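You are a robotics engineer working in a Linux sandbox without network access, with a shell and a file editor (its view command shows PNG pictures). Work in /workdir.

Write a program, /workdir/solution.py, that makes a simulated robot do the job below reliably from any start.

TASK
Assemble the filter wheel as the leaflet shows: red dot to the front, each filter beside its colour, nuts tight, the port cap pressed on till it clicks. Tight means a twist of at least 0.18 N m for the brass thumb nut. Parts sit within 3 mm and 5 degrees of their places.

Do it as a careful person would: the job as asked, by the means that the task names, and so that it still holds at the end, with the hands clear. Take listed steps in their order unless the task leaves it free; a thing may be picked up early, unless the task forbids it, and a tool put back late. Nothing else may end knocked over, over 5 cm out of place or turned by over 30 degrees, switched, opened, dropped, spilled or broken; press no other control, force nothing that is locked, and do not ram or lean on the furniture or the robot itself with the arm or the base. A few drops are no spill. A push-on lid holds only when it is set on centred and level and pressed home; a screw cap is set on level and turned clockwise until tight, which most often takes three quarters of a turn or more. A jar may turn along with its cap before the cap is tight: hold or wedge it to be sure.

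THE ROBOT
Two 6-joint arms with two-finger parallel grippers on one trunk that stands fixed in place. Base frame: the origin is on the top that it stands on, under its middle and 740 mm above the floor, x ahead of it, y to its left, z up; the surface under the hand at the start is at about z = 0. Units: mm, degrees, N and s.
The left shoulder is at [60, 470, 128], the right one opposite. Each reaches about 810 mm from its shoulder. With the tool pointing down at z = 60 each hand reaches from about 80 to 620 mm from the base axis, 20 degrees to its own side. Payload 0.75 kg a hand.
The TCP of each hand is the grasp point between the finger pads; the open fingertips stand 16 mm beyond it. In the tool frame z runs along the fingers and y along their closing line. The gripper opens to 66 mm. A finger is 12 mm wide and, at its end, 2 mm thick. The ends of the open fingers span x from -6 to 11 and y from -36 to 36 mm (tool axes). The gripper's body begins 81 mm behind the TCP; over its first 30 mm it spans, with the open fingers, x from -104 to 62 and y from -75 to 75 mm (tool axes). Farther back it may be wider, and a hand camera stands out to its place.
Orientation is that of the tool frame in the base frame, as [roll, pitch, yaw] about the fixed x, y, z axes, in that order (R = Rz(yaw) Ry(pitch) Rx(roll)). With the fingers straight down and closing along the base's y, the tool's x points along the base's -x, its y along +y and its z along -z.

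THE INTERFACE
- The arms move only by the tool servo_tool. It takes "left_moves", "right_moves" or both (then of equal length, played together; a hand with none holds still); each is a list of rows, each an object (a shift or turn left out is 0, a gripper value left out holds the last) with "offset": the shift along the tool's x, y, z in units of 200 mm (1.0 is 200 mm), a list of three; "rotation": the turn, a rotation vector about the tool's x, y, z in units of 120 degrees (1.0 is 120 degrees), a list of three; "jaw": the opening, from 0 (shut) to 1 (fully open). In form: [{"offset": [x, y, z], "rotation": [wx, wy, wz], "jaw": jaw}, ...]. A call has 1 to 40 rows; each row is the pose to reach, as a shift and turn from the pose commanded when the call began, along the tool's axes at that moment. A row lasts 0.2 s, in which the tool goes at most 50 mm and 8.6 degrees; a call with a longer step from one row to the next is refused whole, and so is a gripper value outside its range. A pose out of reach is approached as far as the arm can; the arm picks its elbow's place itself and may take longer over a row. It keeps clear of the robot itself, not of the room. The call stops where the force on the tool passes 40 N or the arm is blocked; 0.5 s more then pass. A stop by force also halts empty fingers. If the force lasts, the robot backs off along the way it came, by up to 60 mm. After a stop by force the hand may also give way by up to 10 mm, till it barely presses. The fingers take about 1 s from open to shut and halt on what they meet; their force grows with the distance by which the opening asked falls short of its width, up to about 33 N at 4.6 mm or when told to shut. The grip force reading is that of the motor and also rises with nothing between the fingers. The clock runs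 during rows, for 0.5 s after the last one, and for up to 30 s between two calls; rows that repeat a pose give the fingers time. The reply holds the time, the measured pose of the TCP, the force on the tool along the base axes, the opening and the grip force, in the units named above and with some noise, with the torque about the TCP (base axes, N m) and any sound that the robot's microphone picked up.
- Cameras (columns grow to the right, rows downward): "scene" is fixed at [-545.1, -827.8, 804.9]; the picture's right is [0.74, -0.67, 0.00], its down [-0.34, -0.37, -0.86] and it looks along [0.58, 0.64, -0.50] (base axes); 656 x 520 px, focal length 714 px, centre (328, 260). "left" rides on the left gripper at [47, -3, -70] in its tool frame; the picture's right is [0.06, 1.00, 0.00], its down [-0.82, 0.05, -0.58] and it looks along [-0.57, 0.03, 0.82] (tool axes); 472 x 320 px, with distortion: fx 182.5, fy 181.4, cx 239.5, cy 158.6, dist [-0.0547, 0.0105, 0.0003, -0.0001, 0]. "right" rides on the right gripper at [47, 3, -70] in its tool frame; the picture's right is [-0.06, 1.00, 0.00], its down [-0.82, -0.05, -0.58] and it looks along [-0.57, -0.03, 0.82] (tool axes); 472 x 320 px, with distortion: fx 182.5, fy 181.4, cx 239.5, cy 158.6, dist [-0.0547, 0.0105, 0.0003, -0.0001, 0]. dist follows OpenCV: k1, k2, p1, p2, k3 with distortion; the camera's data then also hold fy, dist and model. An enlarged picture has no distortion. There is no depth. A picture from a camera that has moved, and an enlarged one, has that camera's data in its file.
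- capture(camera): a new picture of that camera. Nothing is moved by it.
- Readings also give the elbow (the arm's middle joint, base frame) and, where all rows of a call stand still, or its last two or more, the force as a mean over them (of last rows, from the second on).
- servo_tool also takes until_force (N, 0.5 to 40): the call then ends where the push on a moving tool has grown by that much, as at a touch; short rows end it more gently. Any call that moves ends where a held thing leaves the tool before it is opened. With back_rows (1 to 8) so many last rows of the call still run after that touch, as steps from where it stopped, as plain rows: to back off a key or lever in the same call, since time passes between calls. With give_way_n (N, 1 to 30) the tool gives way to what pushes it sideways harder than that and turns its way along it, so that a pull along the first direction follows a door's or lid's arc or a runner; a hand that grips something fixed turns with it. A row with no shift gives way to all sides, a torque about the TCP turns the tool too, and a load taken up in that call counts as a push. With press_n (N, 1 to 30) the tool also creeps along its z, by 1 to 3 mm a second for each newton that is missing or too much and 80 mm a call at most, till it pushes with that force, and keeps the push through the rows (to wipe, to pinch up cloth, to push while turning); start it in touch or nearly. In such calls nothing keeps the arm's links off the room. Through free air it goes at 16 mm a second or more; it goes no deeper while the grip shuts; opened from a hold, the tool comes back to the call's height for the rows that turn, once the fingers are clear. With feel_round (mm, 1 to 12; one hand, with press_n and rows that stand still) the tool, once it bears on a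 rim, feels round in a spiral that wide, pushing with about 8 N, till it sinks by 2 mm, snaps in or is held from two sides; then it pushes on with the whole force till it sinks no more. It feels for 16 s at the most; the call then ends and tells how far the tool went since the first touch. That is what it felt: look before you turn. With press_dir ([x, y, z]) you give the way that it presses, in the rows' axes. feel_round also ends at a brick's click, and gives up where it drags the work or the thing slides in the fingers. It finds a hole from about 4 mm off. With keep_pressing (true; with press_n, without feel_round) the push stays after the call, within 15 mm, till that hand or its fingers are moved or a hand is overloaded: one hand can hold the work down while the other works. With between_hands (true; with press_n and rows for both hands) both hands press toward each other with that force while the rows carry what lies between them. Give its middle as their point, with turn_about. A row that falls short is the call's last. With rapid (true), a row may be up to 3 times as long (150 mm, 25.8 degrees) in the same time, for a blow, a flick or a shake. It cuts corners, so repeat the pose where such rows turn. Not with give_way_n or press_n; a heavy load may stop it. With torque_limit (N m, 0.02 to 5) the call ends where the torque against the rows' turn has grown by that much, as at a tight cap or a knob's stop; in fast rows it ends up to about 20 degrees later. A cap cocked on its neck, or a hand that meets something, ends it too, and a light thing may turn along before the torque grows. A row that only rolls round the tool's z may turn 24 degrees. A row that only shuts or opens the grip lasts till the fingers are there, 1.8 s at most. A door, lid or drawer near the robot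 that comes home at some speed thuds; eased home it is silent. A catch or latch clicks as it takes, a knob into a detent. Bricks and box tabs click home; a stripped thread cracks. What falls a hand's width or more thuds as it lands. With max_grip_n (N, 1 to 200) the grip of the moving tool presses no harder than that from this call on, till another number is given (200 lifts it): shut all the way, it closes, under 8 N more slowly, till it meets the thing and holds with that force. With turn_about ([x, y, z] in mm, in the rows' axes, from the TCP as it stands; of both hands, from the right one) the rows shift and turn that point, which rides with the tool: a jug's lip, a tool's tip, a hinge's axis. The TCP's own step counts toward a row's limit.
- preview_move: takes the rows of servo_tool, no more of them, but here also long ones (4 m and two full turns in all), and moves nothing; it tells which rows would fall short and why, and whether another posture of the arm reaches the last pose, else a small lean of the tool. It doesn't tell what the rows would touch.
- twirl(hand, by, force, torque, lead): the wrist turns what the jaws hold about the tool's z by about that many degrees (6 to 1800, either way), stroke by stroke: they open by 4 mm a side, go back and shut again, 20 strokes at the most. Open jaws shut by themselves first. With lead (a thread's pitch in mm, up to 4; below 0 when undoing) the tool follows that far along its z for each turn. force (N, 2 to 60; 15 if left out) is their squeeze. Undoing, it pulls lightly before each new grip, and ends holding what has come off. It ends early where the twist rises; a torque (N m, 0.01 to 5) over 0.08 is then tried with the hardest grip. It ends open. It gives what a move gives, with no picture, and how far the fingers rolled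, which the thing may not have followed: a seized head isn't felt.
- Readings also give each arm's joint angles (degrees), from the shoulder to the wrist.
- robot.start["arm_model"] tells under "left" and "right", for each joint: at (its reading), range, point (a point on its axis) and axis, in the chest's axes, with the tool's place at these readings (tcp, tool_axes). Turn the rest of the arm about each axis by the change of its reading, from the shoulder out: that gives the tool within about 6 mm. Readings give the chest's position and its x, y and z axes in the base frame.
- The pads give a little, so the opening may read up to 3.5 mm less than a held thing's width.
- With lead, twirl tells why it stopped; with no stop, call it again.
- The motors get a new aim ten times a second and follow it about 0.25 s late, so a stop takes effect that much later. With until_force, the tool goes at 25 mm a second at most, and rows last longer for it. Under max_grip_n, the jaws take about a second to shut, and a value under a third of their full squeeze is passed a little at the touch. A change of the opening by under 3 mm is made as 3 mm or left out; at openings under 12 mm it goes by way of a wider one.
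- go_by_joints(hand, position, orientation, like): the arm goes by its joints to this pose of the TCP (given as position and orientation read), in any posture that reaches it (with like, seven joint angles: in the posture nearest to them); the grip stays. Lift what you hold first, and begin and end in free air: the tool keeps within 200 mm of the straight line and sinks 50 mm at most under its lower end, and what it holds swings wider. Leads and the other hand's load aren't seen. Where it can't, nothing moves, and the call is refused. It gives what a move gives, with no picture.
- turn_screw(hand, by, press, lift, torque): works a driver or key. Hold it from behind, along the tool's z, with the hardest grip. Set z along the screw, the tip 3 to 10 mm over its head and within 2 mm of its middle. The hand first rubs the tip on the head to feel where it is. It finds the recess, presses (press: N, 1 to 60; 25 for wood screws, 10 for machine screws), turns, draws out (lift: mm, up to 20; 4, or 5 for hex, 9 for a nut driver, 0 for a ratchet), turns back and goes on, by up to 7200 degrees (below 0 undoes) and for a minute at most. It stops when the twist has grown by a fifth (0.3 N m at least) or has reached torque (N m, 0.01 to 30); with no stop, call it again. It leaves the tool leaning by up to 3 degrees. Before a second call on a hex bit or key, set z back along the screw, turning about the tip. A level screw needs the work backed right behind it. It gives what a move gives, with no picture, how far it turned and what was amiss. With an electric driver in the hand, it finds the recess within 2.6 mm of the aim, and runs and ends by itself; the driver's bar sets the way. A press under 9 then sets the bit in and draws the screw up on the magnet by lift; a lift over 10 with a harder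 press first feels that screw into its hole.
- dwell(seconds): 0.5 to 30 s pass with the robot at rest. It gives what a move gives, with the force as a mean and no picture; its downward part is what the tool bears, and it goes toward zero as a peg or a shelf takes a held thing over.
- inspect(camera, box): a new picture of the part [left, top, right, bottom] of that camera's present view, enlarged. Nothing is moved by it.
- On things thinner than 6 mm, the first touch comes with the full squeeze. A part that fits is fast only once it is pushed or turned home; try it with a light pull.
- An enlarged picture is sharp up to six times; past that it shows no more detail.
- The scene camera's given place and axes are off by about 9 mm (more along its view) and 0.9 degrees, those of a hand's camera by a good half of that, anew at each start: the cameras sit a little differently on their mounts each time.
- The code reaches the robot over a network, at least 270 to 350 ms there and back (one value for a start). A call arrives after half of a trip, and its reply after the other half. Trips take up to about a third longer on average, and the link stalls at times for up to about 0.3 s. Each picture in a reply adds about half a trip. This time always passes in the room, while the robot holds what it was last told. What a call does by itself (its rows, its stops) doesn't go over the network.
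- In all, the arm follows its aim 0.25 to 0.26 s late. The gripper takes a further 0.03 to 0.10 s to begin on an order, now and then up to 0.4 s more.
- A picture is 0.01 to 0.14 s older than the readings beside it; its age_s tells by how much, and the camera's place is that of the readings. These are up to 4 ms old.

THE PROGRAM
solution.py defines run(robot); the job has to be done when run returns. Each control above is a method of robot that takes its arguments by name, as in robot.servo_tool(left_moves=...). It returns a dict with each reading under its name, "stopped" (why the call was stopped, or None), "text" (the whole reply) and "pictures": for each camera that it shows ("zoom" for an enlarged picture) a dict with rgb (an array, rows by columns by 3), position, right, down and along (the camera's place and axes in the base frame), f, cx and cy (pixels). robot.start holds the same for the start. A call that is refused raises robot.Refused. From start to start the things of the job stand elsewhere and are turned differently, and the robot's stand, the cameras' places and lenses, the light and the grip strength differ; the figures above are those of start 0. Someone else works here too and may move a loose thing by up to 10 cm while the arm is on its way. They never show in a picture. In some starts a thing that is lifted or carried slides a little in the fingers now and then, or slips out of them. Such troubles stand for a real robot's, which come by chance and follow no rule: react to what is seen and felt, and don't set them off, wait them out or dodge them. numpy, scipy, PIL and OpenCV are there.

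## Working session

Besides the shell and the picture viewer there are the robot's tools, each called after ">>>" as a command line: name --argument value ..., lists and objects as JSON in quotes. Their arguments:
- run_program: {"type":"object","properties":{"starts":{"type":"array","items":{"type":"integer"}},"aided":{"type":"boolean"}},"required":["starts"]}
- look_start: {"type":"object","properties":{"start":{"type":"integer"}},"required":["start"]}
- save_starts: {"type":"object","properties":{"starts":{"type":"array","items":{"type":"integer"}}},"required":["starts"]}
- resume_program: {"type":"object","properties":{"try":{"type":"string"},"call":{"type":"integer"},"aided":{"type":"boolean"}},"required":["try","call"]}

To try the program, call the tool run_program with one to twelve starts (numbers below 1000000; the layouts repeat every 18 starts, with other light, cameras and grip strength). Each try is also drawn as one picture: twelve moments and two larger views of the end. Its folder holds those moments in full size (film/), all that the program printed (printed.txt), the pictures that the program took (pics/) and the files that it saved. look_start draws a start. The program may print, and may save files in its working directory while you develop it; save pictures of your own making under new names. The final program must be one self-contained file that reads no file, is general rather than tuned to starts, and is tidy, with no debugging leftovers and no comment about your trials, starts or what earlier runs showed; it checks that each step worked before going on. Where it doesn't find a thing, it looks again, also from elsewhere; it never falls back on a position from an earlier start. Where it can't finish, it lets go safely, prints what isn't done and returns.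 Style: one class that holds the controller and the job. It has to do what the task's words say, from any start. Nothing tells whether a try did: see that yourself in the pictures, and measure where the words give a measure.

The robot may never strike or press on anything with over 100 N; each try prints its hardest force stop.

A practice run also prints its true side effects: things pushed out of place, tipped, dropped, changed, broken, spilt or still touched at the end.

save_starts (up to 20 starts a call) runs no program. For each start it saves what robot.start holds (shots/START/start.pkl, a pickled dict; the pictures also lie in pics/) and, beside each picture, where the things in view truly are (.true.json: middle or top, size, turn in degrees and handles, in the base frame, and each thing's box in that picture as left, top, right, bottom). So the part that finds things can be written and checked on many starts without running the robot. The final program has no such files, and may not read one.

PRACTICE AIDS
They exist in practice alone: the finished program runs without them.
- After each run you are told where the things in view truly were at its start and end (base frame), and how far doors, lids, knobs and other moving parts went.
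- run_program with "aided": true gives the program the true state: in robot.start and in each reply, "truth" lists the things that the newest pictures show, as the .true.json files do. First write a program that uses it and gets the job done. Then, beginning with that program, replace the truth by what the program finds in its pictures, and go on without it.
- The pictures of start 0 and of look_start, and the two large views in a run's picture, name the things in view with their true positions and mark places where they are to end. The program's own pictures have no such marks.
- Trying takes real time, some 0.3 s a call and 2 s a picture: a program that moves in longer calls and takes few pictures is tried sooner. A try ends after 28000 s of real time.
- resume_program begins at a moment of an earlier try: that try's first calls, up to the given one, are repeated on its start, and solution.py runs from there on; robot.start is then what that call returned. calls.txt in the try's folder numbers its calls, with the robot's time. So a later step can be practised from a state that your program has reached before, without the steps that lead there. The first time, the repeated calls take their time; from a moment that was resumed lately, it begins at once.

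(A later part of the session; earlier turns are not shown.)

```bash
cd /workdir && ls && ls src dev runs && cat src/a_geo.py
```

```text
dev
ext.py
mont.py
pics
runs
shots
solution.py
src
start0
dev:
__pycache__
bund.py
cal.py
cal2.py
colors.py
dims.py
fitbase.py
fitfing.py
fitfing2.py
fitparts.py
h.py
kin.py
play.py
play2.py
rec.py
truth.py
vis.py

runs:
002_start1
003_start1
004_start1
005_start1
006_start1
007_start1
010_start22
010_start31
011_start100
011_start101
012_start102
012_start103
012_start104
012_start106
012_start90
012_start92
012_start93
012_start96
012_start97
012_start99
013_start106
013_start92

src:
a_geo.py
c_ctl.py
"""Assemble the filter wheel: bush, pocket wheel, eight cells, cover, three nuts, port cap.

Both arms are first calibrated against the base of the filter wheel, seen by their hand cameras.
Every part is then found by its look, measured by fitting its edges, picked up, measured again
in the fingers, set on its seat, and checked there.

Lengths are in mm and poses are 4 x 4 matrices. The origin of a part is the middle of its
underside. That of the base is the foot of its shaft, and its front lies toward -x.
"""
import cv2
import numpy as np
from scipy.optimize import least_squares
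from scipy.spatial.transform import Rotation


# ---------------------------------------------------------------- poses

def frame(position=(0, 0, 0), turn=(0, 0, 0)):
    """The pose with this position and this rotation vector (degrees)."""
    pose = np.eye(4)
    pose[:3, :3] = cv2.Rodrigues(np.radians(np.asarray(turn, float)))[0]
    pose[:3, 3] = position
    return pose


def yawed(angle, position=(0, 0, 0)):
    return frame(position, (0, 0, angle))


def invert(pose):
    inverse = np.eye(4)
    inverse[:3, :3] = pose[:3, :3].T
    inverse[:3, 3] = -pose[:3, :3].T @ pose[:3, 3]
    return inverse


def transform(pose, points):
    return np.asarray(points, float) @ pose[:3, :3].T + pose[:3, 3]


def difference(origin, pose):
    """Shift and rotation vector (degrees) from origin to pose, along the axes of origin."""
    step = invert(origin) @ pose
    return np.r_[step[:3, 3], Rotation.from_matrix(step[:3, :3]).as_rotvec(degrees=True)]


def yaw_of(pose):
    return np.degrees(np.arctan2(-pose[0, 1], pose[1, 1]))


def yaw_toward(way):
    return np.degrees(np.arctan2(way[1], way[0]))


def tilt_of(pose):
    return np.degrees(np.arccos(min(abs(pose[2, 2]), 1.0)))


def wrap(angle):
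    return (angle + 180) % 360 - 180


def downward(position, yaw, lean=0):
    """The tool pointing down; at yaw 0 its camera looks ahead, and a lean swings it that way."""
    return yawed(yaw, position) @ frame(turn=(0, 180 - lean, 0))


def span(limit, step):
    return np.arange(-int(limit / step), int(limit / step) + 1) * step


def grid(xs, ys, zs):
    return np.stack(np.meshgrid(xs, ys, zs, indexing="ij"), -1).reshape(-1, 3).astype(float)


# ---------------------------------------------------------------- shapes
# An edge point is a row (x, y, z, tangent). A solid is an upright cylinder (x, y, foot, top, r).

def ring(x, y, z, radius, count=24):
    angle = (np.arange(count) + 0.5) * 2 * np.pi / count
    cos, sin, zero = np.cos(angle), np.sin(angle), np.zeros(count)
    return np.c_[x + radius * cos, y + radius * sin, z + zero, -sin, cos, zero]


def line(start, end, count):
    way = np.subtract(end, start, dtype=float)
    share = (np.arange(count)[:, None] + 1) / (count + 1)
    return np.c_[start + share * way, np.tile(way / np.linalg.norm(way), (count, 1))]


def triangle(tip, back, half_width, z):
    corners = [(tip, 0, z), (back, half_width, z), (back, -half_width, z)]
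    return np.vstack([line(corners[i - 1], corners[i], 4) for i in range(3)])


def hidden(points, eye, solids):
    """Which of the points lie behind one of the solids."""
    ray = eye - points
    behind = np.zeros(len(points), bool)
    for x, y, foot, top, radius in solids:
        enter = np.maximum((foot - points[:, 2]) / ray[:, 2], 0)
        leave = (top - points[:, 2]) / ray[:, 2]
        start = points[:, :2] - (x, y)
        nearest = -(start * ray[:, :2]).sum(1) / ((ray[:, :2] ** 2).sum(1) + 1e-9)
        nearest = np.clip(nearest, enter, np.maximum(leave, enter))
        miss = np.linalg.norm(start + nearest[:, None] * ray[:, :2], axis=1)
        behind |= (leave > enter + 1e-4) & (miss < radius - 0.03)
    return behind


def outline(eye, solids, marks=(), screens=()):
    """The edge points of the solids and the marks that the eye sees; screens only hide."""
    edges = list(marks)
    for x, y, foot, top, radius in solids:
        count = int(np.clip(3 * radius, 12, 64))
        edges += [ring(x, y, top, radius, count), ring(x, y, foot, radius, count)]
        toward = np.arctan2(eye[1] - y, eye[0] - x)
        aside = np.arccos(min(radius / np.hypot(eye[0] - x, eye[1] - y), 1))
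        for angle in (toward - aside, toward + aside) if aside > 0 else ():
            flank = (x + radius * np.cos(angle), y + radius * np.sin(angle))
            edges.append(line((*flank, foot), (*flank, top), int(np.clip((top - foot) / 3, 1, 8))))
    edges = np.vstack(edges)
    return edges[~hidden(edges[:, :3], eye, [*solids, *screens])]


TABLE_TO_BASE = 26.3
POSTS = ((-62.0, 62.0), (-62.0, -62.0), (68.0, 0.0))
POST_TOP, STUD_TOP, SHAFT_TOP = 34.9, 49.65, 32.4
POST_SOLIDS = [solid for x, y in POSTS
               for solid in ((x, y, 0, POST_TOP, 5.96), (x, y, POST_TOP, STUD_TOP - 1, 2.98))]
SHAFT_SOLID = (0, 0, 0, SHAFT_TOP - 1.4, 5.9)
PORT_X = -42.0


def base_edges(eye, screens=()):
    marks = [ring(PORT_X, 0, 1.26, 14.1), ring(PORT_X, 0, 1.26, 10.21),
             triangle(-72.9, -61.4, 6.66, 0)]
    marks += [ring(x, y, STUD_TOP, 1.92, 8) for x, y in POSTS]
    marks += [line((x, -72, -1.93), (x, 72, -1.93), 20) for x in (-75.7, 79.5) if eye[0] / x < 1]
    marks += [line((-72, y, -1.93), (74, y, -1.93), 20) for y in (-75.55, 75.55) if eye[1] / y < 1]
    return outline(eye, [*POST_SOLIDS, SHAFT_SOLID], marks, screens)


WHEEL_TOP, POCKET_FLOOR, BUSH_HEIGHT = 7.1, 1.9, 10.0
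POCKET_WAYS = [-np.array([np.cos(k * np.pi / 4), np.sin(k * np.pi / 4)]) for k in range(8)]
WHEEL_SOLIDS = [(0, 0, 0, WHEEL_TOP, 58.36), (0, 0, WHEEL_TOP, 22, 12.9)]
EYELET_TOP, PORT_TOP, KNOB_X = 3.8, 15.8, 5.0
COVER_SOLIDS = [(KNOB_X, 0, 10.4, 24, 14.97), (PORT_X, 0, 5.8, PORT_TOP, 13.12),
                (PORT_X, 0, 5, 5.8, 16.58), *[(x, y, 0.6, EYELET_TOP, 7.46) for x, y in POSTS]]


def wheel_edges(eye, screens=()):
    marks = [triangle(-12.9, -6.16, 3.88, 22)]
    marks += [ring(*21.46 * way, WHEEL_TOP, 5.17, 10) for way in POCKET_WAYS]
    marks += [ring(*42 * way, WHEEL_TOP, 13.76) for way in POCKET_WAYS[1:]]
    return outline(eye, WHEEL_SOLIDS, marks, screens)


def cover_edges(eye, screens=()):
    marks = [ring(PORT_X, 0, PORT_TOP, 10.37)]
    marks += [ring(x, y, EYELET_TOP, 3.54, 12) for x, y in POSTS]
    marks += [line((x, -74, 3.7), (x, 74, 3.7), 12) for x in (-74, 78.2)]
    marks += [line((-74, y, 3.7), (78, y, 3.7), 12) for y in (-74, 74)]
    return outline(eye, COVER_SOLIDS, marks, screens)


def bush_edges(eye):
    upper, lower = ring(0, 0, 8.95, 6.15, 32), ring(0, 0, 0.74, 6.15, 32)
    facing = upper[:, :2] @ eye[:2] / np.hypot(*eye[:2])
    return np.vstack([outline(eye, [(0, 0, 0.3, 9.5, 11)]), upper[facing > 2], lower[facing < -3]])


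def cell_edges(eye):
    return outline(eye, [(0, 0, 0.6, 15, 12.7)], [ring(0, 0, 15, 10.12, 32)])


def nut_edges(eye):
    return outline(eye, [(0, 0, 3.4, 14, 12.88)], [ring(0, 0, 14, 3.34, 24)])


def cap_edges(eye):
    return outline(eye, [(0, 0, 0.8, 11.6, 16.78)])


FINGER_CORNERS = np.array([(8.47, 0, 16), (8.47, 1.4, 16), (13.69, 11.9, -10.04), (-1.73, 0, 16.07),
                           (-20.31, 4.9, -39.8), (13.46, 28.6, -30), (-23, 5, -55),
                           (16, 60, -45), (-46, 60, -70), (-46, 5, -70)])


def finger_corners(gap):
    return [(FINGER_CORNERS + (0, gap / 2, 0)) * (1, side, 1) for side in (1, -1)]


def finger_edges(gap):
    return np.vstack([line(corners[a], corners[b], count) for corners in finger_corners(gap)
                      for a, b, count in ((0, 3, 8), (1, 2, 22), (3, 4, 22))])


# ---------------------------------------------------------------- pictures
# A view is a picture as the robot gives it, with "pose" (where its camera truly was), "blind"
# (the pixels that show the fingers or what they hold) and "pixels" (the picture as floats).

def camera_pose(picture):
    pose = frame(picture["position"])
    axes = np.array([picture["right"], picture["down"], picture["along"]]).T
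    pose[:3, :3] = Rotation.from_matrix(axes).as_matrix()
    return pose


def project(view, points):
    """Column and row of points that are given in the camera's frame."""
    flat = points[..., :2] / np.maximum(points[..., 2:], 1e-3)
    if "dist" in view:
        k1, k2, p1, p2, k3 = view["dist"]
        x, y = flat[..., 0], flat[..., 1]
        square = np.minimum(x * x + y * y, 4)
        gain = 1 + square * (k1 + square * (k2 + square * k3))
        flat = np.stack([x * gain + 2 * p1 * x * y + p2 * (square + 2 * x * x),
                         y * gain + p1 * (square + 2 * y * y) + 2 * p2 * x * y], -1)
    pixels = flat * (view["f"], view.get("fy", view["f"])) + (view["cx"] - 0.5, view["cy"] - 0.5)
    return np.clip(pixels, -3e4, 3e4)


def paint(view, mask, points):
    """Fill the convex hull of points that are given in the camera's frame."""
    hull = cv2.convexHull(project(view, points).round().astype(np.int32))
    return cv2.fillConvexPoly(mask, hull, 1)


def lookup(view, image, pixels):
    """The image's values at the pixels, and which of the pixels are in open sight."""
    size = np.array(view["blind"].shape[::-1])
    index = pixels.round().astype(int).clip(0, size - 1)
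    rows, columns = index[..., 1], index[..., 0]
    inside = ((index > 2) & (index < size - 3)).all(-1)
    return image[rows, columns], inside & ~view["blind"][rows, columns]


def edge_normals(view, seen, edges):
    points = transform(seen, edges[:, :3])
    pixels = project(view, points)
    along = project(view, points + 0.1 * edges[:, 3:] @ seen[:3, :3].T) - pixels
    along /= np.linalg.norm(along, axis=1)[:, None] + 1e-9
    return pixels, np.c_[along[:, 1], -along[:, 0]]


def sweep(view, shape, pose, shifts, turns=((0, 0, 0),), blur=1.5):
    """Of these shifts and turns of the pose, the one that lays the shape best on edges."""
    smooth = cv2.GaussianBlur(view["pixels"], (0, 0), blur)
    slopes = np.stack([cv2.Sobel(smooth, -1, 1, 0), cv2.Sobel(smooth, -1, 0, 1)], -1) * blur
    best_score, best = -1.0, pose
    for turn in turns:
        turned = pose @ frame(turn=turn)
        seen = invert(view["pose"]) @ turned
        edges = shape(invert(seen)[:3, 3])
        edges = edges[::1 + len(edges) // 200]
        normals = edge_normals(view, seen, edges)[1]
        slope, clear = lookup(view, slopes,
                              project(view, transform(seen, edges[:, :3] + shifts[:, None])))
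        across = np.linalg.norm(np.einsum("spcd,pd->spc", slope, normals), axis=-1)
        scores = (np.minimum(across, 100) * clear).sum(1)
        if scores.max() > best_score:
            best_score, best = scores.max(), turned @ frame(shifts[scores.argmax()])
    return best


def nearest_edges(view, pixels, normals, reach):
    """How far along each normal the nearest clear edge lies (NaN where there is none)."""
    steps = np.arange(-reach - 1.5, reach + 1.51, 0.5)
    profile = 0
    for aside in (-1, 0, 1):
        spots = pixels[:, None] + steps[:, None] * normals[:, None]
        spots = (spots + aside * normals[:, None, ::-1] * (-1, 1)).astype(np.float32)
        profile = profile + cv2.remap(view["pixels"], spots[..., 0], spots[..., 1],
                                      cv2.INTER_CUBIC, borderMode=cv2.BORDER_REPLICATE) / 3
    rise = profile[:, 4:] - profile[:, :-4] + profile[:, 3:-1] - profile[:, 1:-3]
    rise, steps = np.linalg.norm(rise, axis=2), steps[3:-3]
    before, at, after = rise[:, :-2], rise[:, 1:-1], rise[:, 2:]
    peak = (at > before) & (at >= after) & (at > 18)
    merit = peak * np.minimum(at, 120) * np.exp(-0.5 * (steps / (0.6 * reach)) ** 2)
    best = np.arange(len(pixels)), merit.argmax(1)
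    bend = np.minimum(before[best] - 2 * at[best] + after[best], -1e-6)
    offsets = steps[best[1]] + 0.25 * (before[best] - after[best]) / bend
    return np.where(peak.any(1), offsets, np.nan)


def fit(view, shape, pose, spread, reaches=(5, 3, 2, 2)):
    """Refine a pose that is good to within spread (3 shifts, 3 turns) on the shape's edges.

    Gives the pose, the share of the edge points in sight that match, and the information matrix.
    """
    guess, stiffness = pose, np.diag(np.asarray(spread, float) ** -2)
    to_camera = invert(view["pose"])
    for reach in reaches:
        edges = shape(invert(to_camera @ pose)[:3, 3])
        pixels, normals = edge_normals(view, to_camera @ pose, edges)
        clear = lookup(view, view["blind"], pixels)[1]
        if clear.sum() < 20:
            return guess, 0.0, np.zeros((6, 6))
        offsets = nearest_edges(view, pixels[clear], normals[clear], reach)
        found = np.flatnonzero(clear)[np.isfinite(offsets)]
        points, normals = edges[found, :3], normals[found]
        aims = (pixels[found] * normals).sum(1) + offsets[np.isfinite(offsets)]
        for _ in range(4):
            here, *nudged = [
                (project(view, transform(to_camera @ pose, points + nudge)) * normals).sum(1)
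                for nudge in np.vstack([np.zeros(3), np.eye(3) * 0.01])]
            slope = (np.array(nudged) - here).T / 0.01
            slope = np.c_[slope, np.radians(np.cross(points, slope))]
            misses = aims - here
            weighted = slope.T / (1 + (4 * misses / reach) ** 2)
            information = weighted @ slope
            step = np.linalg.solve(information + stiffness,
                                   weighted @ misses - stiffness @ difference(guess, pose))
            pose = pose @ frame(step[:3], step[3:])
    return pose, (abs(misses) < 0.45 * reaches[-1]).sum() / clear.sum(), information


def weights(information):
    """The matrix that scales the miss of a fitted pose to its standard deviations."""
    spread = np.linalg.inv(information + 1e-4 * np.eye(6)) + np.diag([0.2] * 3 + [0.08] * 3) ** 2
    return np.linalg.cholesky(np.linalg.inv(spread)).T


# ---------------------------------------------------------------- the table from above

MAP_STEP = 2.0
MAP = np.stack(np.meshgrid(np.arange(-20, 680, MAP_STEP), span(620, MAP_STEP), indexing="ij"), -1)


def top_view(view, height=8.0):
    """The view laid out on MAP at this height, taking the table round about as white.

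    Gives hue, saturation, brightness, and a weight that is 0 out of sight and 1 from right above.
    """
    points = np.dstack([MAP, np.full(MAP.shape[:2], height)])
    seen = transform(invert(view["pose"]), points)
    colour, clear = lookup(view, cv2.GaussianBlur(view["pixels"], (0, 0), 0.7), project(view, seen))
    steepness = (view["pose"][2, 3] - height) / np.linalg.norm(seen, axis=-1)
    weight = (clear & (seen[..., 2] > 0) & (steepness > 0.45)) * steepness ** 4
    table = (weight > 0) & (abs(MAP[..., 0] - 270) < 230) & (abs(MAP[..., 1]) < 480)
    white = np.percentile(colour[table], 70, axis=0) if table.any() else 255
    colour = (colour / (white + 1e-3)).astype(np.float32)
    hue, saturation, _ = cv2.split(cv2.cvtColor(colour, cv2.COLOR_RGB2HSV))
    bright = colour.mean(2)
    bare = ((weight > 0) & (saturation < 0.15) & (bright > 0.6)).astype(np.float32)
    around = (cv2.blur(bright * bare, (35, 35)) + 0.02) / (cv2.blur(bare, (35, 35)) + 0.02)
    return hue, saturation, bright / around, weight


def ramp(values, low, high):
    return np.clip((values - low) / (high - low), 0, 1)


def hued(middle, width):
    return lambda hue, saturation, bright: ((abs(wrap(hue - middle)) < width)
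                                            * ramp(saturation, 0.15, 0.4))


def greyish(hue, saturation, bright):
    return ramp(bright, 0.9, 0.65) * ramp(bright, 0.2, 0.35) * ramp(saturation, 0.35, 0.2)


def blackish(hue, saturation, bright):
    return ramp(bright, 0.8, 0.5) * ramp(saturation * bright, 0.15, 0.08)


def whitish(hue, saturation, bright):
    return ramp(bright, 0.95, 1.2) * ramp(saturation, 0.3, 0.15)


def slate(hue, saturation, bright):
    return (abs(hue - 205) < 18) * (saturation > 0.2) * (bright < 0.8)


def annulus(inner, outer):
    steps = span(outer, MAP_STEP)
    distance = np.hypot(*np.meshgrid(steps, steps))
    inside = (distance >= inner) & (distance <= outer)
    return inside.astype(np.float32) / inside.sum()


def likeness(layers, colour, hole, radius):
    """For each place on MAP, how much more this ring has the colour than what lies round it."""
    total, weights_seen = 0, 0.02
    for *tones, weight in layers:
        clear = (weight > 0).astype(np.float32)
        tint = colour(*tones).astype(np.float32) * clear
        shares, sights = [], []
        for kernel in (annulus(hole, radius - 1), annulus(radius + 4, radius + 9), annulus(0, hole / 2)):
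            sights.append(cv2.filter2D(clear, -1, kernel))
            shares.append(cv2.filter2D(tint, -1, kernel) / (sights[-1] + 1e-3))
        weight = weight * ramp(sights[0], 0.5, 1)
        rest = (shares[1] + shares[2]) / 2 if hole else shares[1]
        total, weights_seen = total + weight * (shares[0] - rest), weights_seen + weight
    return total / weights_seen


def peaks(scores, least, apart):
    """The places on MAP where the scores peak, best first."""
    scores, found = scores.copy(), []
    while scores.max() > least and len(found) < 6:
        found.append(MAP.reshape(-1, 2)[scores.argmax()])
        scores[np.linalg.norm(MAP - found[-1], axis=-1) < apart] = 0
    return found
```

```bash
cd /workdir && cat src/c_ctl.py && cat dev/rec.py && cat dev/truth.py && cat mont.py
```

```text
# ---------------------------------------------------------------- the robot

HANDS = ("left", "right")
SIDE = {"left": 1, "right": -1}
DRIVEN = [0, 1, 3, 4, 5, 6]        # the joints of the seven read that move
WRIST_TO_TCP = 200.0
ARM_REACH = 597.0                  # shoulder to wrist, with the elbow still a little bent
ROLL_LIMIT = 166.0
FULL_GAP = 66.0
FINGERTIP = 16.0
# A joint stops short of its aim: by its friction's PLAY against its last way, and by SAG.
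PLAY = np.array([0.19, 0.78, 0.46, 0.18, 0.28, 0.65])
SAG = np.array([0.0, 0.37, 0.0, 0.0, 0.24, 0.0])


class FilterWheelJob:
    """Holds the calibrated controller of both arms, and does the job with it."""

    def __init__(self, robot):
        self.robot = robot
        self.reading = robot.start
        self.chain, self.mount, self.shoulder = {}, {}, {}
        self.faults = {hand: np.zeros(12) for hand in HANDS}
        self.aim, self.way, self.trim = {}, {}, {}
        chest = np.array(robot.start["chest position"])
        for hand in HANDS:
            model = {key: np.array(robot.start["arm_model"][hand][key])
                     for key in ("at", "point", "axis", "tcp", "tool_axes")}
            axes = model["axis"][DRIVEN]
            tool = frame(model["tcp"] + chest)
            tool[:3, :3] = Rotation.from_matrix(model["tool_axes"].T).as_matrix()
            self.chain[hand] = (model["at"][DRIVEN], model["point"][DRIVEN] + chest,
                                axes / np.linalg.norm(axes, axis=1)[:, None], tool)
            self.shoulder[hand] = model["point"][1] + chest
            self.mount[hand] = (invert(self.read_pose(hand))
                                @ camera_pose(robot.start["pictures"][hand]))
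            self.forget_aim(hand)
        self.base = None
        self.sightings = []

    # ------------------------------------------------------------ kinematics

    def forward(self, hand, joints):
        """The tool's pose at these joint angles, and how it moves per degree of each."""
        rest, points, axes, tool = self.chain[hand]
        pose, lines = np.eye(4), []
        for angle, point, axis in zip(joints - rest, points, axes):
            lines.append((transform(pose, point), pose[:3, :3] @ axis))
            step = frame(turn=axis * angle)
            step[:3, 3] = point - step[:3, :3] @ point
            pose = pose @ step
        pose = pose @ tool
        points, axes = np.array(lines).swapaxes(0, 1)
        return pose, np.vstack([np.radians(np.cross(axes, pose[:3, 3] - points)).T, axes.T])

    def inverse(self, hand, pose, joints):
        for _ in range(25):
            here, slope = self.forward(hand, joints)
            miss = (difference(here, pose).reshape(2, 3) @ here[:3, :3].T).ravel()
            step = np.linalg.solve(slope, miss)
            joints = joints + step.clip(-12, 12)
            if abs(step).max() < 1e-3:
                break
        return joints

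    def wrist_offset(self, hand, pose):
        return transform(pose, (0, 0, -WRIST_TO_TCP)) - self.shoulder[hand]

    def posture(self, hand, pose):
        """The joint readings at which the tool truly has this pose; None if there are none."""
        wrist = self.wrist_offset(hand, pose)
        if not 110 < np.linalg.norm(wrist) <= ARM_REACH:
            return None
        waist = np.degrees(np.arctan2(-SIDE[hand] * wrist[1], wrist[0]))
        guess = np.array([waist, 15, 80, 0, 85, waist + SIDE[hand] * yaw_of(pose)])
        joints = wrap(self.inverse(hand, pose, guess) - self.faults[hand][:6])
        return joints if abs(joints[[0, 3, 5]]).max() < ROLL_LIMIT else None

    def within_reach(self, hand, pose):
        """The pose, drawn in toward the shoulder at the same height if it lies too far out."""
        wrist = self.wrist_offset(hand, pose)
        most = np.sqrt((ARM_REACH - 0.5) ** 2 - wrist[2] ** 2)
        excess = max(1 - most / np.linalg.norm(wrist[:2]), 0)
        return frame((*-excess * wrist[:2], 0)) @ pose

    def read_pose(self, hand):
        turn = Rotation.from_euler("xyz", self.reading[hand + "_orientation"], degrees=True)
        return frame(self.reading[hand + "_position"], turn.as_rotvec(degrees=True))

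    def joints(self, hand, read_pose=None):
        """The joint readings, refined by the finer reading of the pose."""
        rough = np.array(self.reading[hand + "_joint angles"])[DRIVEN]
        return self.inverse(hand, self.read_pose(hand) if read_pose is None else read_pose, rough)

    def tool(self, hand, joints=None):
        """Where the tool truly is (or would be at these joint readings)."""
        joints = self.joints(hand) if joints is None else joints
        return self.forward(hand, joints + self.faults[hand][:6])[0]

    def true_mount(self, hand):
        return self.mount[hand] @ frame(self.faults[hand][6:9], self.faults[hand][9:])

    def gap(self, hand):
        return self.reading[hand + "_finger_gap"]

    # ------------------------------------------------------------ motion

    def forget_aim(self, hand):
        """Begin afresh from the reading, after the robot has set the motors' aim by itself."""
        self.way[hand], self.trim[hand] = np.zeros(6), -SAG
        self.aim[hand] = self.joints(hand) - SAG

    def servo(self, hand, aims, gap=None, **options):
        """Give the motors these aims, one to a row."""
        for first in range(0, len(aims), 20):
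            batch = aims[first:first + 20]
            origin = self.forward(hand, self.aim[hand])[0]
            steps = [difference(origin, self.forward(hand, aim)[0]) for aim in batch]
            rows = [{"offset": (step[:3] / 200).tolist(), "rotation": (step[3:] / 120).tolist()}
                    for step in steps]
            if gap is not None:
                rows[0]["jaw"] = float(np.clip(gap / FULL_GAP, 0, 1))
            self.reading = self.robot.servo_tool(**{hand + "_moves": rows}, **options)
            self.aim[hand] = batch[-1]
            if self.reading["stopped"]:
                self.forget_aim(hand)
                break

    def follow(self, hand, path, gap=None, free=True, **options):
        """Run through these joint readings, leading each joint by its play.

        After a move through free air, what is left of the lag is learnt for the next one.
        """
        aims, last = [], self.joints(hand)
        for joints in path:
            moving = abs(joints - last) > 0.012
            self.way[hand] = np.where(moving, np.sign(joints - last), self.way[hand])
            last = np.where(moving, joints, last)
            aims.append(joints + self.way[hand] * PLAY + self.trim[hand])
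        first = abs(difference(*(self.forward(hand, aim)[0] for aim in (self.aim[hand], aims[0]))))
        count = int(max(np.linalg.norm(first[:3]) / 45, np.linalg.norm(first[3:]) / 8)) + 1
        aims[:1] = np.linspace(self.aim[hand], aims[0], count + 1)[1:]
        self.servo(hand, aims + aims[-1:], gap, **options)
        if free and not self.reading["stopped"]:
            self.trim[hand] = self.aim[hand] - self.joints(hand) - self.way[hand] * PLAY

    def move(self, hand, pose, stride=28.0, **options):
        """Go to the pose along a straight line, by stride mm a row."""
        start, end = self.joints(hand), self.posture(hand, pose)
        if end is None:
            raise RuntimeError(f"the {hand} arm cannot reach {pose[:3, 3].round()}")
        origin = self.tool(hand, start)[:3, 3]
        shares = np.linspace(0, 1, 9)
        swing = [self.tool(hand, start + share * (end - start)) for share in shares]
        turn = 8 * max(np.linalg.norm(difference(*pair)[3:]) for pair in zip(swing, swing[1:]))
        count = int(max(np.linalg.norm(pose[:3, 3] - origin) / stride, turn / 6)) + 1
        path = []
        for share in np.arange(1, count) / count:
            joints = start + share * (end - start) + self.faults[hand][:6]
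            between = self.forward(hand, joints)[0]
            between[:3, 3] = origin + share * (pose[:3, 3] - origin)
            between = self.within_reach(hand, between)
            path.append(self.inverse(hand, between, joints) - self.faults[hand][:6])
        self.follow(hand, path + [end], **options)

    def settle(self, hand, pose, slack=0.3, turn_slack=1.5):
        """Nudge the tool onto a pose that it is near. Tells whether it got there.

        The arm's joints stick and slip by about a millimetre, so the wrist does the last bit.
        """
        goal = self.posture(hand, pose)
        for _ in range(8):
            joints = self.joints(hand)
            slope = self.forward(hand, joints)[1]
            step = goal - joints
            miss = slope @ step
            if np.hypot(*miss[:2]) < slack and abs(miss[2]) < 1 and abs(miss[5]) < turn_slack:
                return True
            step[:3] *= abs(step[:3]) * np.linalg.norm(slope[:3, :3], axis=0) > 0.8
            level = [0, 1, 5]
            left = (miss - slope[:, :3] @ step[:3])[level]
            step[3:] = np.linalg.solve(slope[level, 3:], left)
            step[3:] *= abs(step[3:]) > (slack / 7, slack / 7, turn_slack / 2)
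            self.follow(hand, [joints + step])
        return np.linalg.norm(difference(pose, self.tool(hand))[:3]) < 2

    # ------------------------------------------------------------ seeing

    def look(self, camera, around=None):
        """A view by this camera; enlarged so as just to hold the points around, if given."""
        box = None if around is None else self.box_around(camera, around)
        reply = (self.robot.capture(camera=camera) if box is None
                 else self.robot.inspect(camera=camera, box=box))
        view = dict(next(iter(reply["pictures"].values())))
        view["pixels"] = view["rgb"].astype(np.float32)
        view["pose"] = camera_pose(view)
        view["camera"] = camera
        blind = np.zeros(view["rgb"].shape[:2], np.uint8)
        if camera in HANDS:
            view["joints"] = self.joints(camera, view["pose"] @ invert(self.mount[camera]))
            view["pose"] = self.camera_at(camera, view["joints"])
            for corners in finger_corners(self.gap(camera)):
                paint(view, blind, transform(invert(self.true_mount(camera)), corners))
        margin = int(5 + view["f"] / 100)
        view["blind"] = cv2.dilate(blind, np.ones((margin, margin))) > 0
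        return view

    def camera_at(self, hand, joints=None):
        return self.tool(hand, joints) @ self.true_mount(hand)

    def box_around(self, hand, points):
        picture = self.robot.start["pictures"][hand]
        size = np.array(picture["rgb"].shape[1::-1])
        pixels = project(picture, transform(invert(self.camera_at(hand)), points)).clip(0, size)
        share = max(((np.ptp(pixels, axis=0) + 10) / size).max(), 1 / 6)
        if share > 0.8:
            return None
        corner = (pixels.min(0) + pixels.max(0) - share * size) / 2
        corner = corner.clip(0, size * (1 - share))
        return [int(value) for value in (*corner, *corner + share * size)]

    # ------------------------------------------------------------ calibration

    def sight_fingers(self, view):
        """Measure where the camera sits on the hand, by the open fingers in its picture."""
        hand = view["camera"]
        mount, edges = self.true_mount(hand), finger_edges(self.gap(hand))
        view = dict(view, pose=mount, blind=np.zeros_like(view["blind"]))
        shifts = grid(span(12, 1.5), span(12, 1.5), span(24, 2)) @ mount[:3, :3].T
        tool = sweep(view, lambda eye: edges, np.eye(4), shifts)
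        tool, match, information = fit(view, lambda eye: edges, tool, (5, 5, 5, 1, 1, 1))
        if match > 0.8:
            self.sightings.append((hand, None, invert(mount) @ tool, weights(information)))
            self.faults[hand][6:] = difference(self.mount[hand], invert(tool) @ mount)
        return match > 0.8

    def sight_base(self, hand, doubt):
        """Measure the base from where the hand is, when it is known to within doubt mm."""
        view = self.look(hand)
        shifts = grid(span(doubt, 3), span(doubt, 3), [0])
        base = sweep(view, base_edges, self.base, shifts, grid([0], [0], span(doubt / 4, 3)))
        base = fit(view, base_edges, base, (8, 8, 8, 3, 3, 3), (7, 5, 3, 2))[0]
        view = self.look(hand, transform(base, grid((-78, 80), (-78, 78), (0, 40))))
        base, match, information = fit(view, base_edges, base, (8, 8, 8, 3, 3, 3), (3, 2, 2))
        if match > 0.65:
            seen = invert(view["pose"]) @ base
            self.sightings.append((hand, view["joints"], seen, weights(information)))
        return match > 0.65

    def adjust(self):
        """Find the joint offsets, camera mounts and base pose that explain all sightings."""
        usual = np.tile([3, 1, 1, 3, 3, 3, 4, 4, 7, 0.5, 0.5, 0.5], 2)

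        def misses(values):
            self.faults = dict(zip(HANDS, values[:24].reshape(2, 12).copy()))
            self.base = yawed(values[26], (*values[24:26], TABLE_TO_BASE))
            rows = [weight @ (difference(np.eye(4), self.true_mount(hand) @ seen) if joints is None
                              else difference(self.base, self.camera_at(hand, joints) @ seen))
                    for hand, joints, seen, weight in self.sightings]
            return np.concatenate([*rows, values[:24] / usual, (values[24:] - start[24:]) / 50])

        start = np.r_[(*self.faults.values(), self.base[:2, 3], yaw_of(self.base))]
        misses(least_squares(misses, start, loss="soft_l1", ftol=1e-4).x)

    def calibrate(self, hand):
        """Look at the base from all round, from near and from far, till the arm is known."""
        home = yaw_toward(self.base[:2, 3] - self.shoulder[hand][:2])
        count = 0
        for turn, back, height, lean in ((0, 20, 190, 0), (70, 40, 130, 0), (140, 20, 140, 0),
                                         (0, 50, 130, 0), (-70, 40, 130, 0), (-140, 20, 140, 0),
                                         (-20, 140, 125, 0), (0, 220, 170, 10)):
            over = yawed(home + turn, (*self.base[:2, 3], height))
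            pose = self.within_reach(hand, downward(transform(over, (-back, 0, 0)), home + turn, lean))
            self.move(hand, pose)
            if self.sight_base(hand, (60, 30, 15)[min(count, 2)]):
                count += 1
                self.adjust()
        if count < 4:
            raise RuntimeError(f"the {hand} camera does not make out the base")

    def park(self, hand):
        self.move(hand, downward((230, SIDE[hand] * 430, 220), 0))

    def find_base(self, views):
        """The rough pose of the base: the square of the table that most looks slate blue."""
        spots = grid(np.arange(80, 540, 4), span(400, 4), [TABLE_TO_BASE]).reshape(115, -1, 3)
        votes, looks = 0, 0.5
        for view in views:
            hue, saturation, value = colours(view)
            slate = (abs(hue - 205) < 18) & (saturation > 0.2) & (value < 0.8)
            pixels = project(view, transform(invert(view["pose"]), spots))
            slate, clear = lookup(view, slate, pixels)
            votes, looks = votes + (slate & clear), looks + clear
        share = cv2.blur(cv2.blur(votes / looks, (38, 38)), (9, 9))
        if share.max() < 0.2:
            raise RuntimeError("the base of the filter wheel is not in sight")
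        return frame(spots.reshape(-1, 3)[share.argmax()])
import pickle,time
class Rec:
    """wraps the robot, appends every call to log.pkl"""
    def __init__(s,robot):
        s._r=robot; s.start=robot.start; s.Refused=robot.Refused; s.f=open('log.pkl','wb'); s.n=0; s.put(('start',{},robot.start))
    def put(s,x): pickle.dump(x,s.f); s.f.flush()
    def __getattr__(s,n):
        f=getattr(s._r,n)
        def g(**k):
            r=f(**k); s.n+=1; s.put((n,k,r)); return r
        return g
def load(run):
    f=open(run+'/log.pkl','rb')
    while True:
        try: yield pickle.load(f)
        except EOFError: return
import json,glob,numpy as np
def truth(s):
    o=[]
    for k in (s%18,s%18+18,s%18+36):
        for f in glob.glob(f'/workdir/shots/{k}/pics/*.true.json'):
            for t in json.load(open(f))['things']:
                if 'centre' in t and not any(t['name']==u['name'] and np.linalg.norm(np.subtract(t['centre'],u['centre']))<8 for u in o): o.append(t)
    return o
JOB=('filter cell','thumb nut','port cap','thrust bush','pocket wheel','wheel cover')
def job(s): return [t for t in truth(s) if any(k in t['name'] for k in JOB)]
import sys,cv2,numpy as np
def mont(files,out,cols=2,scale=1.0,label=True):
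    ims=[cv2.imread(f) if isinstance(f,str) else f for f in files]
    if scale!=1: ims=[cv2.resize(i,None,fx=scale,fy=scale,interpolation=cv2.INTER_AREA if scale<1 else cv2.INTER_CUBIC) for i in ims]
    H=max(i.shape[0] for i in ims);W=max(i.shape[1] for i in ims)
    rows=(len(ims)+cols-1)//cols
    M=np.zeros((rows*H,cols*W,3),np.uint8)
    for k,i in enumerate(ims):
        i=i.copy()
        if label and isinstance(files[k],str): cv2.putText(i,files[k].split('/')[-1][:-4] if 'shots' not in files[k] else files[k].split('/')[1],(3,14),0,0.5,(0,0,255),1)
        M[k//cols*H:k//cols*H+i.shape[0],k%cols*W:k%cols*W+i.shape[1]]=i
    cv2.imwrite(out,M)
if __name__=='__main__':
    mont(sys.argv[4:],sys.argv[1],int(sys.argv[2]),float(sys.argv[3]))
```

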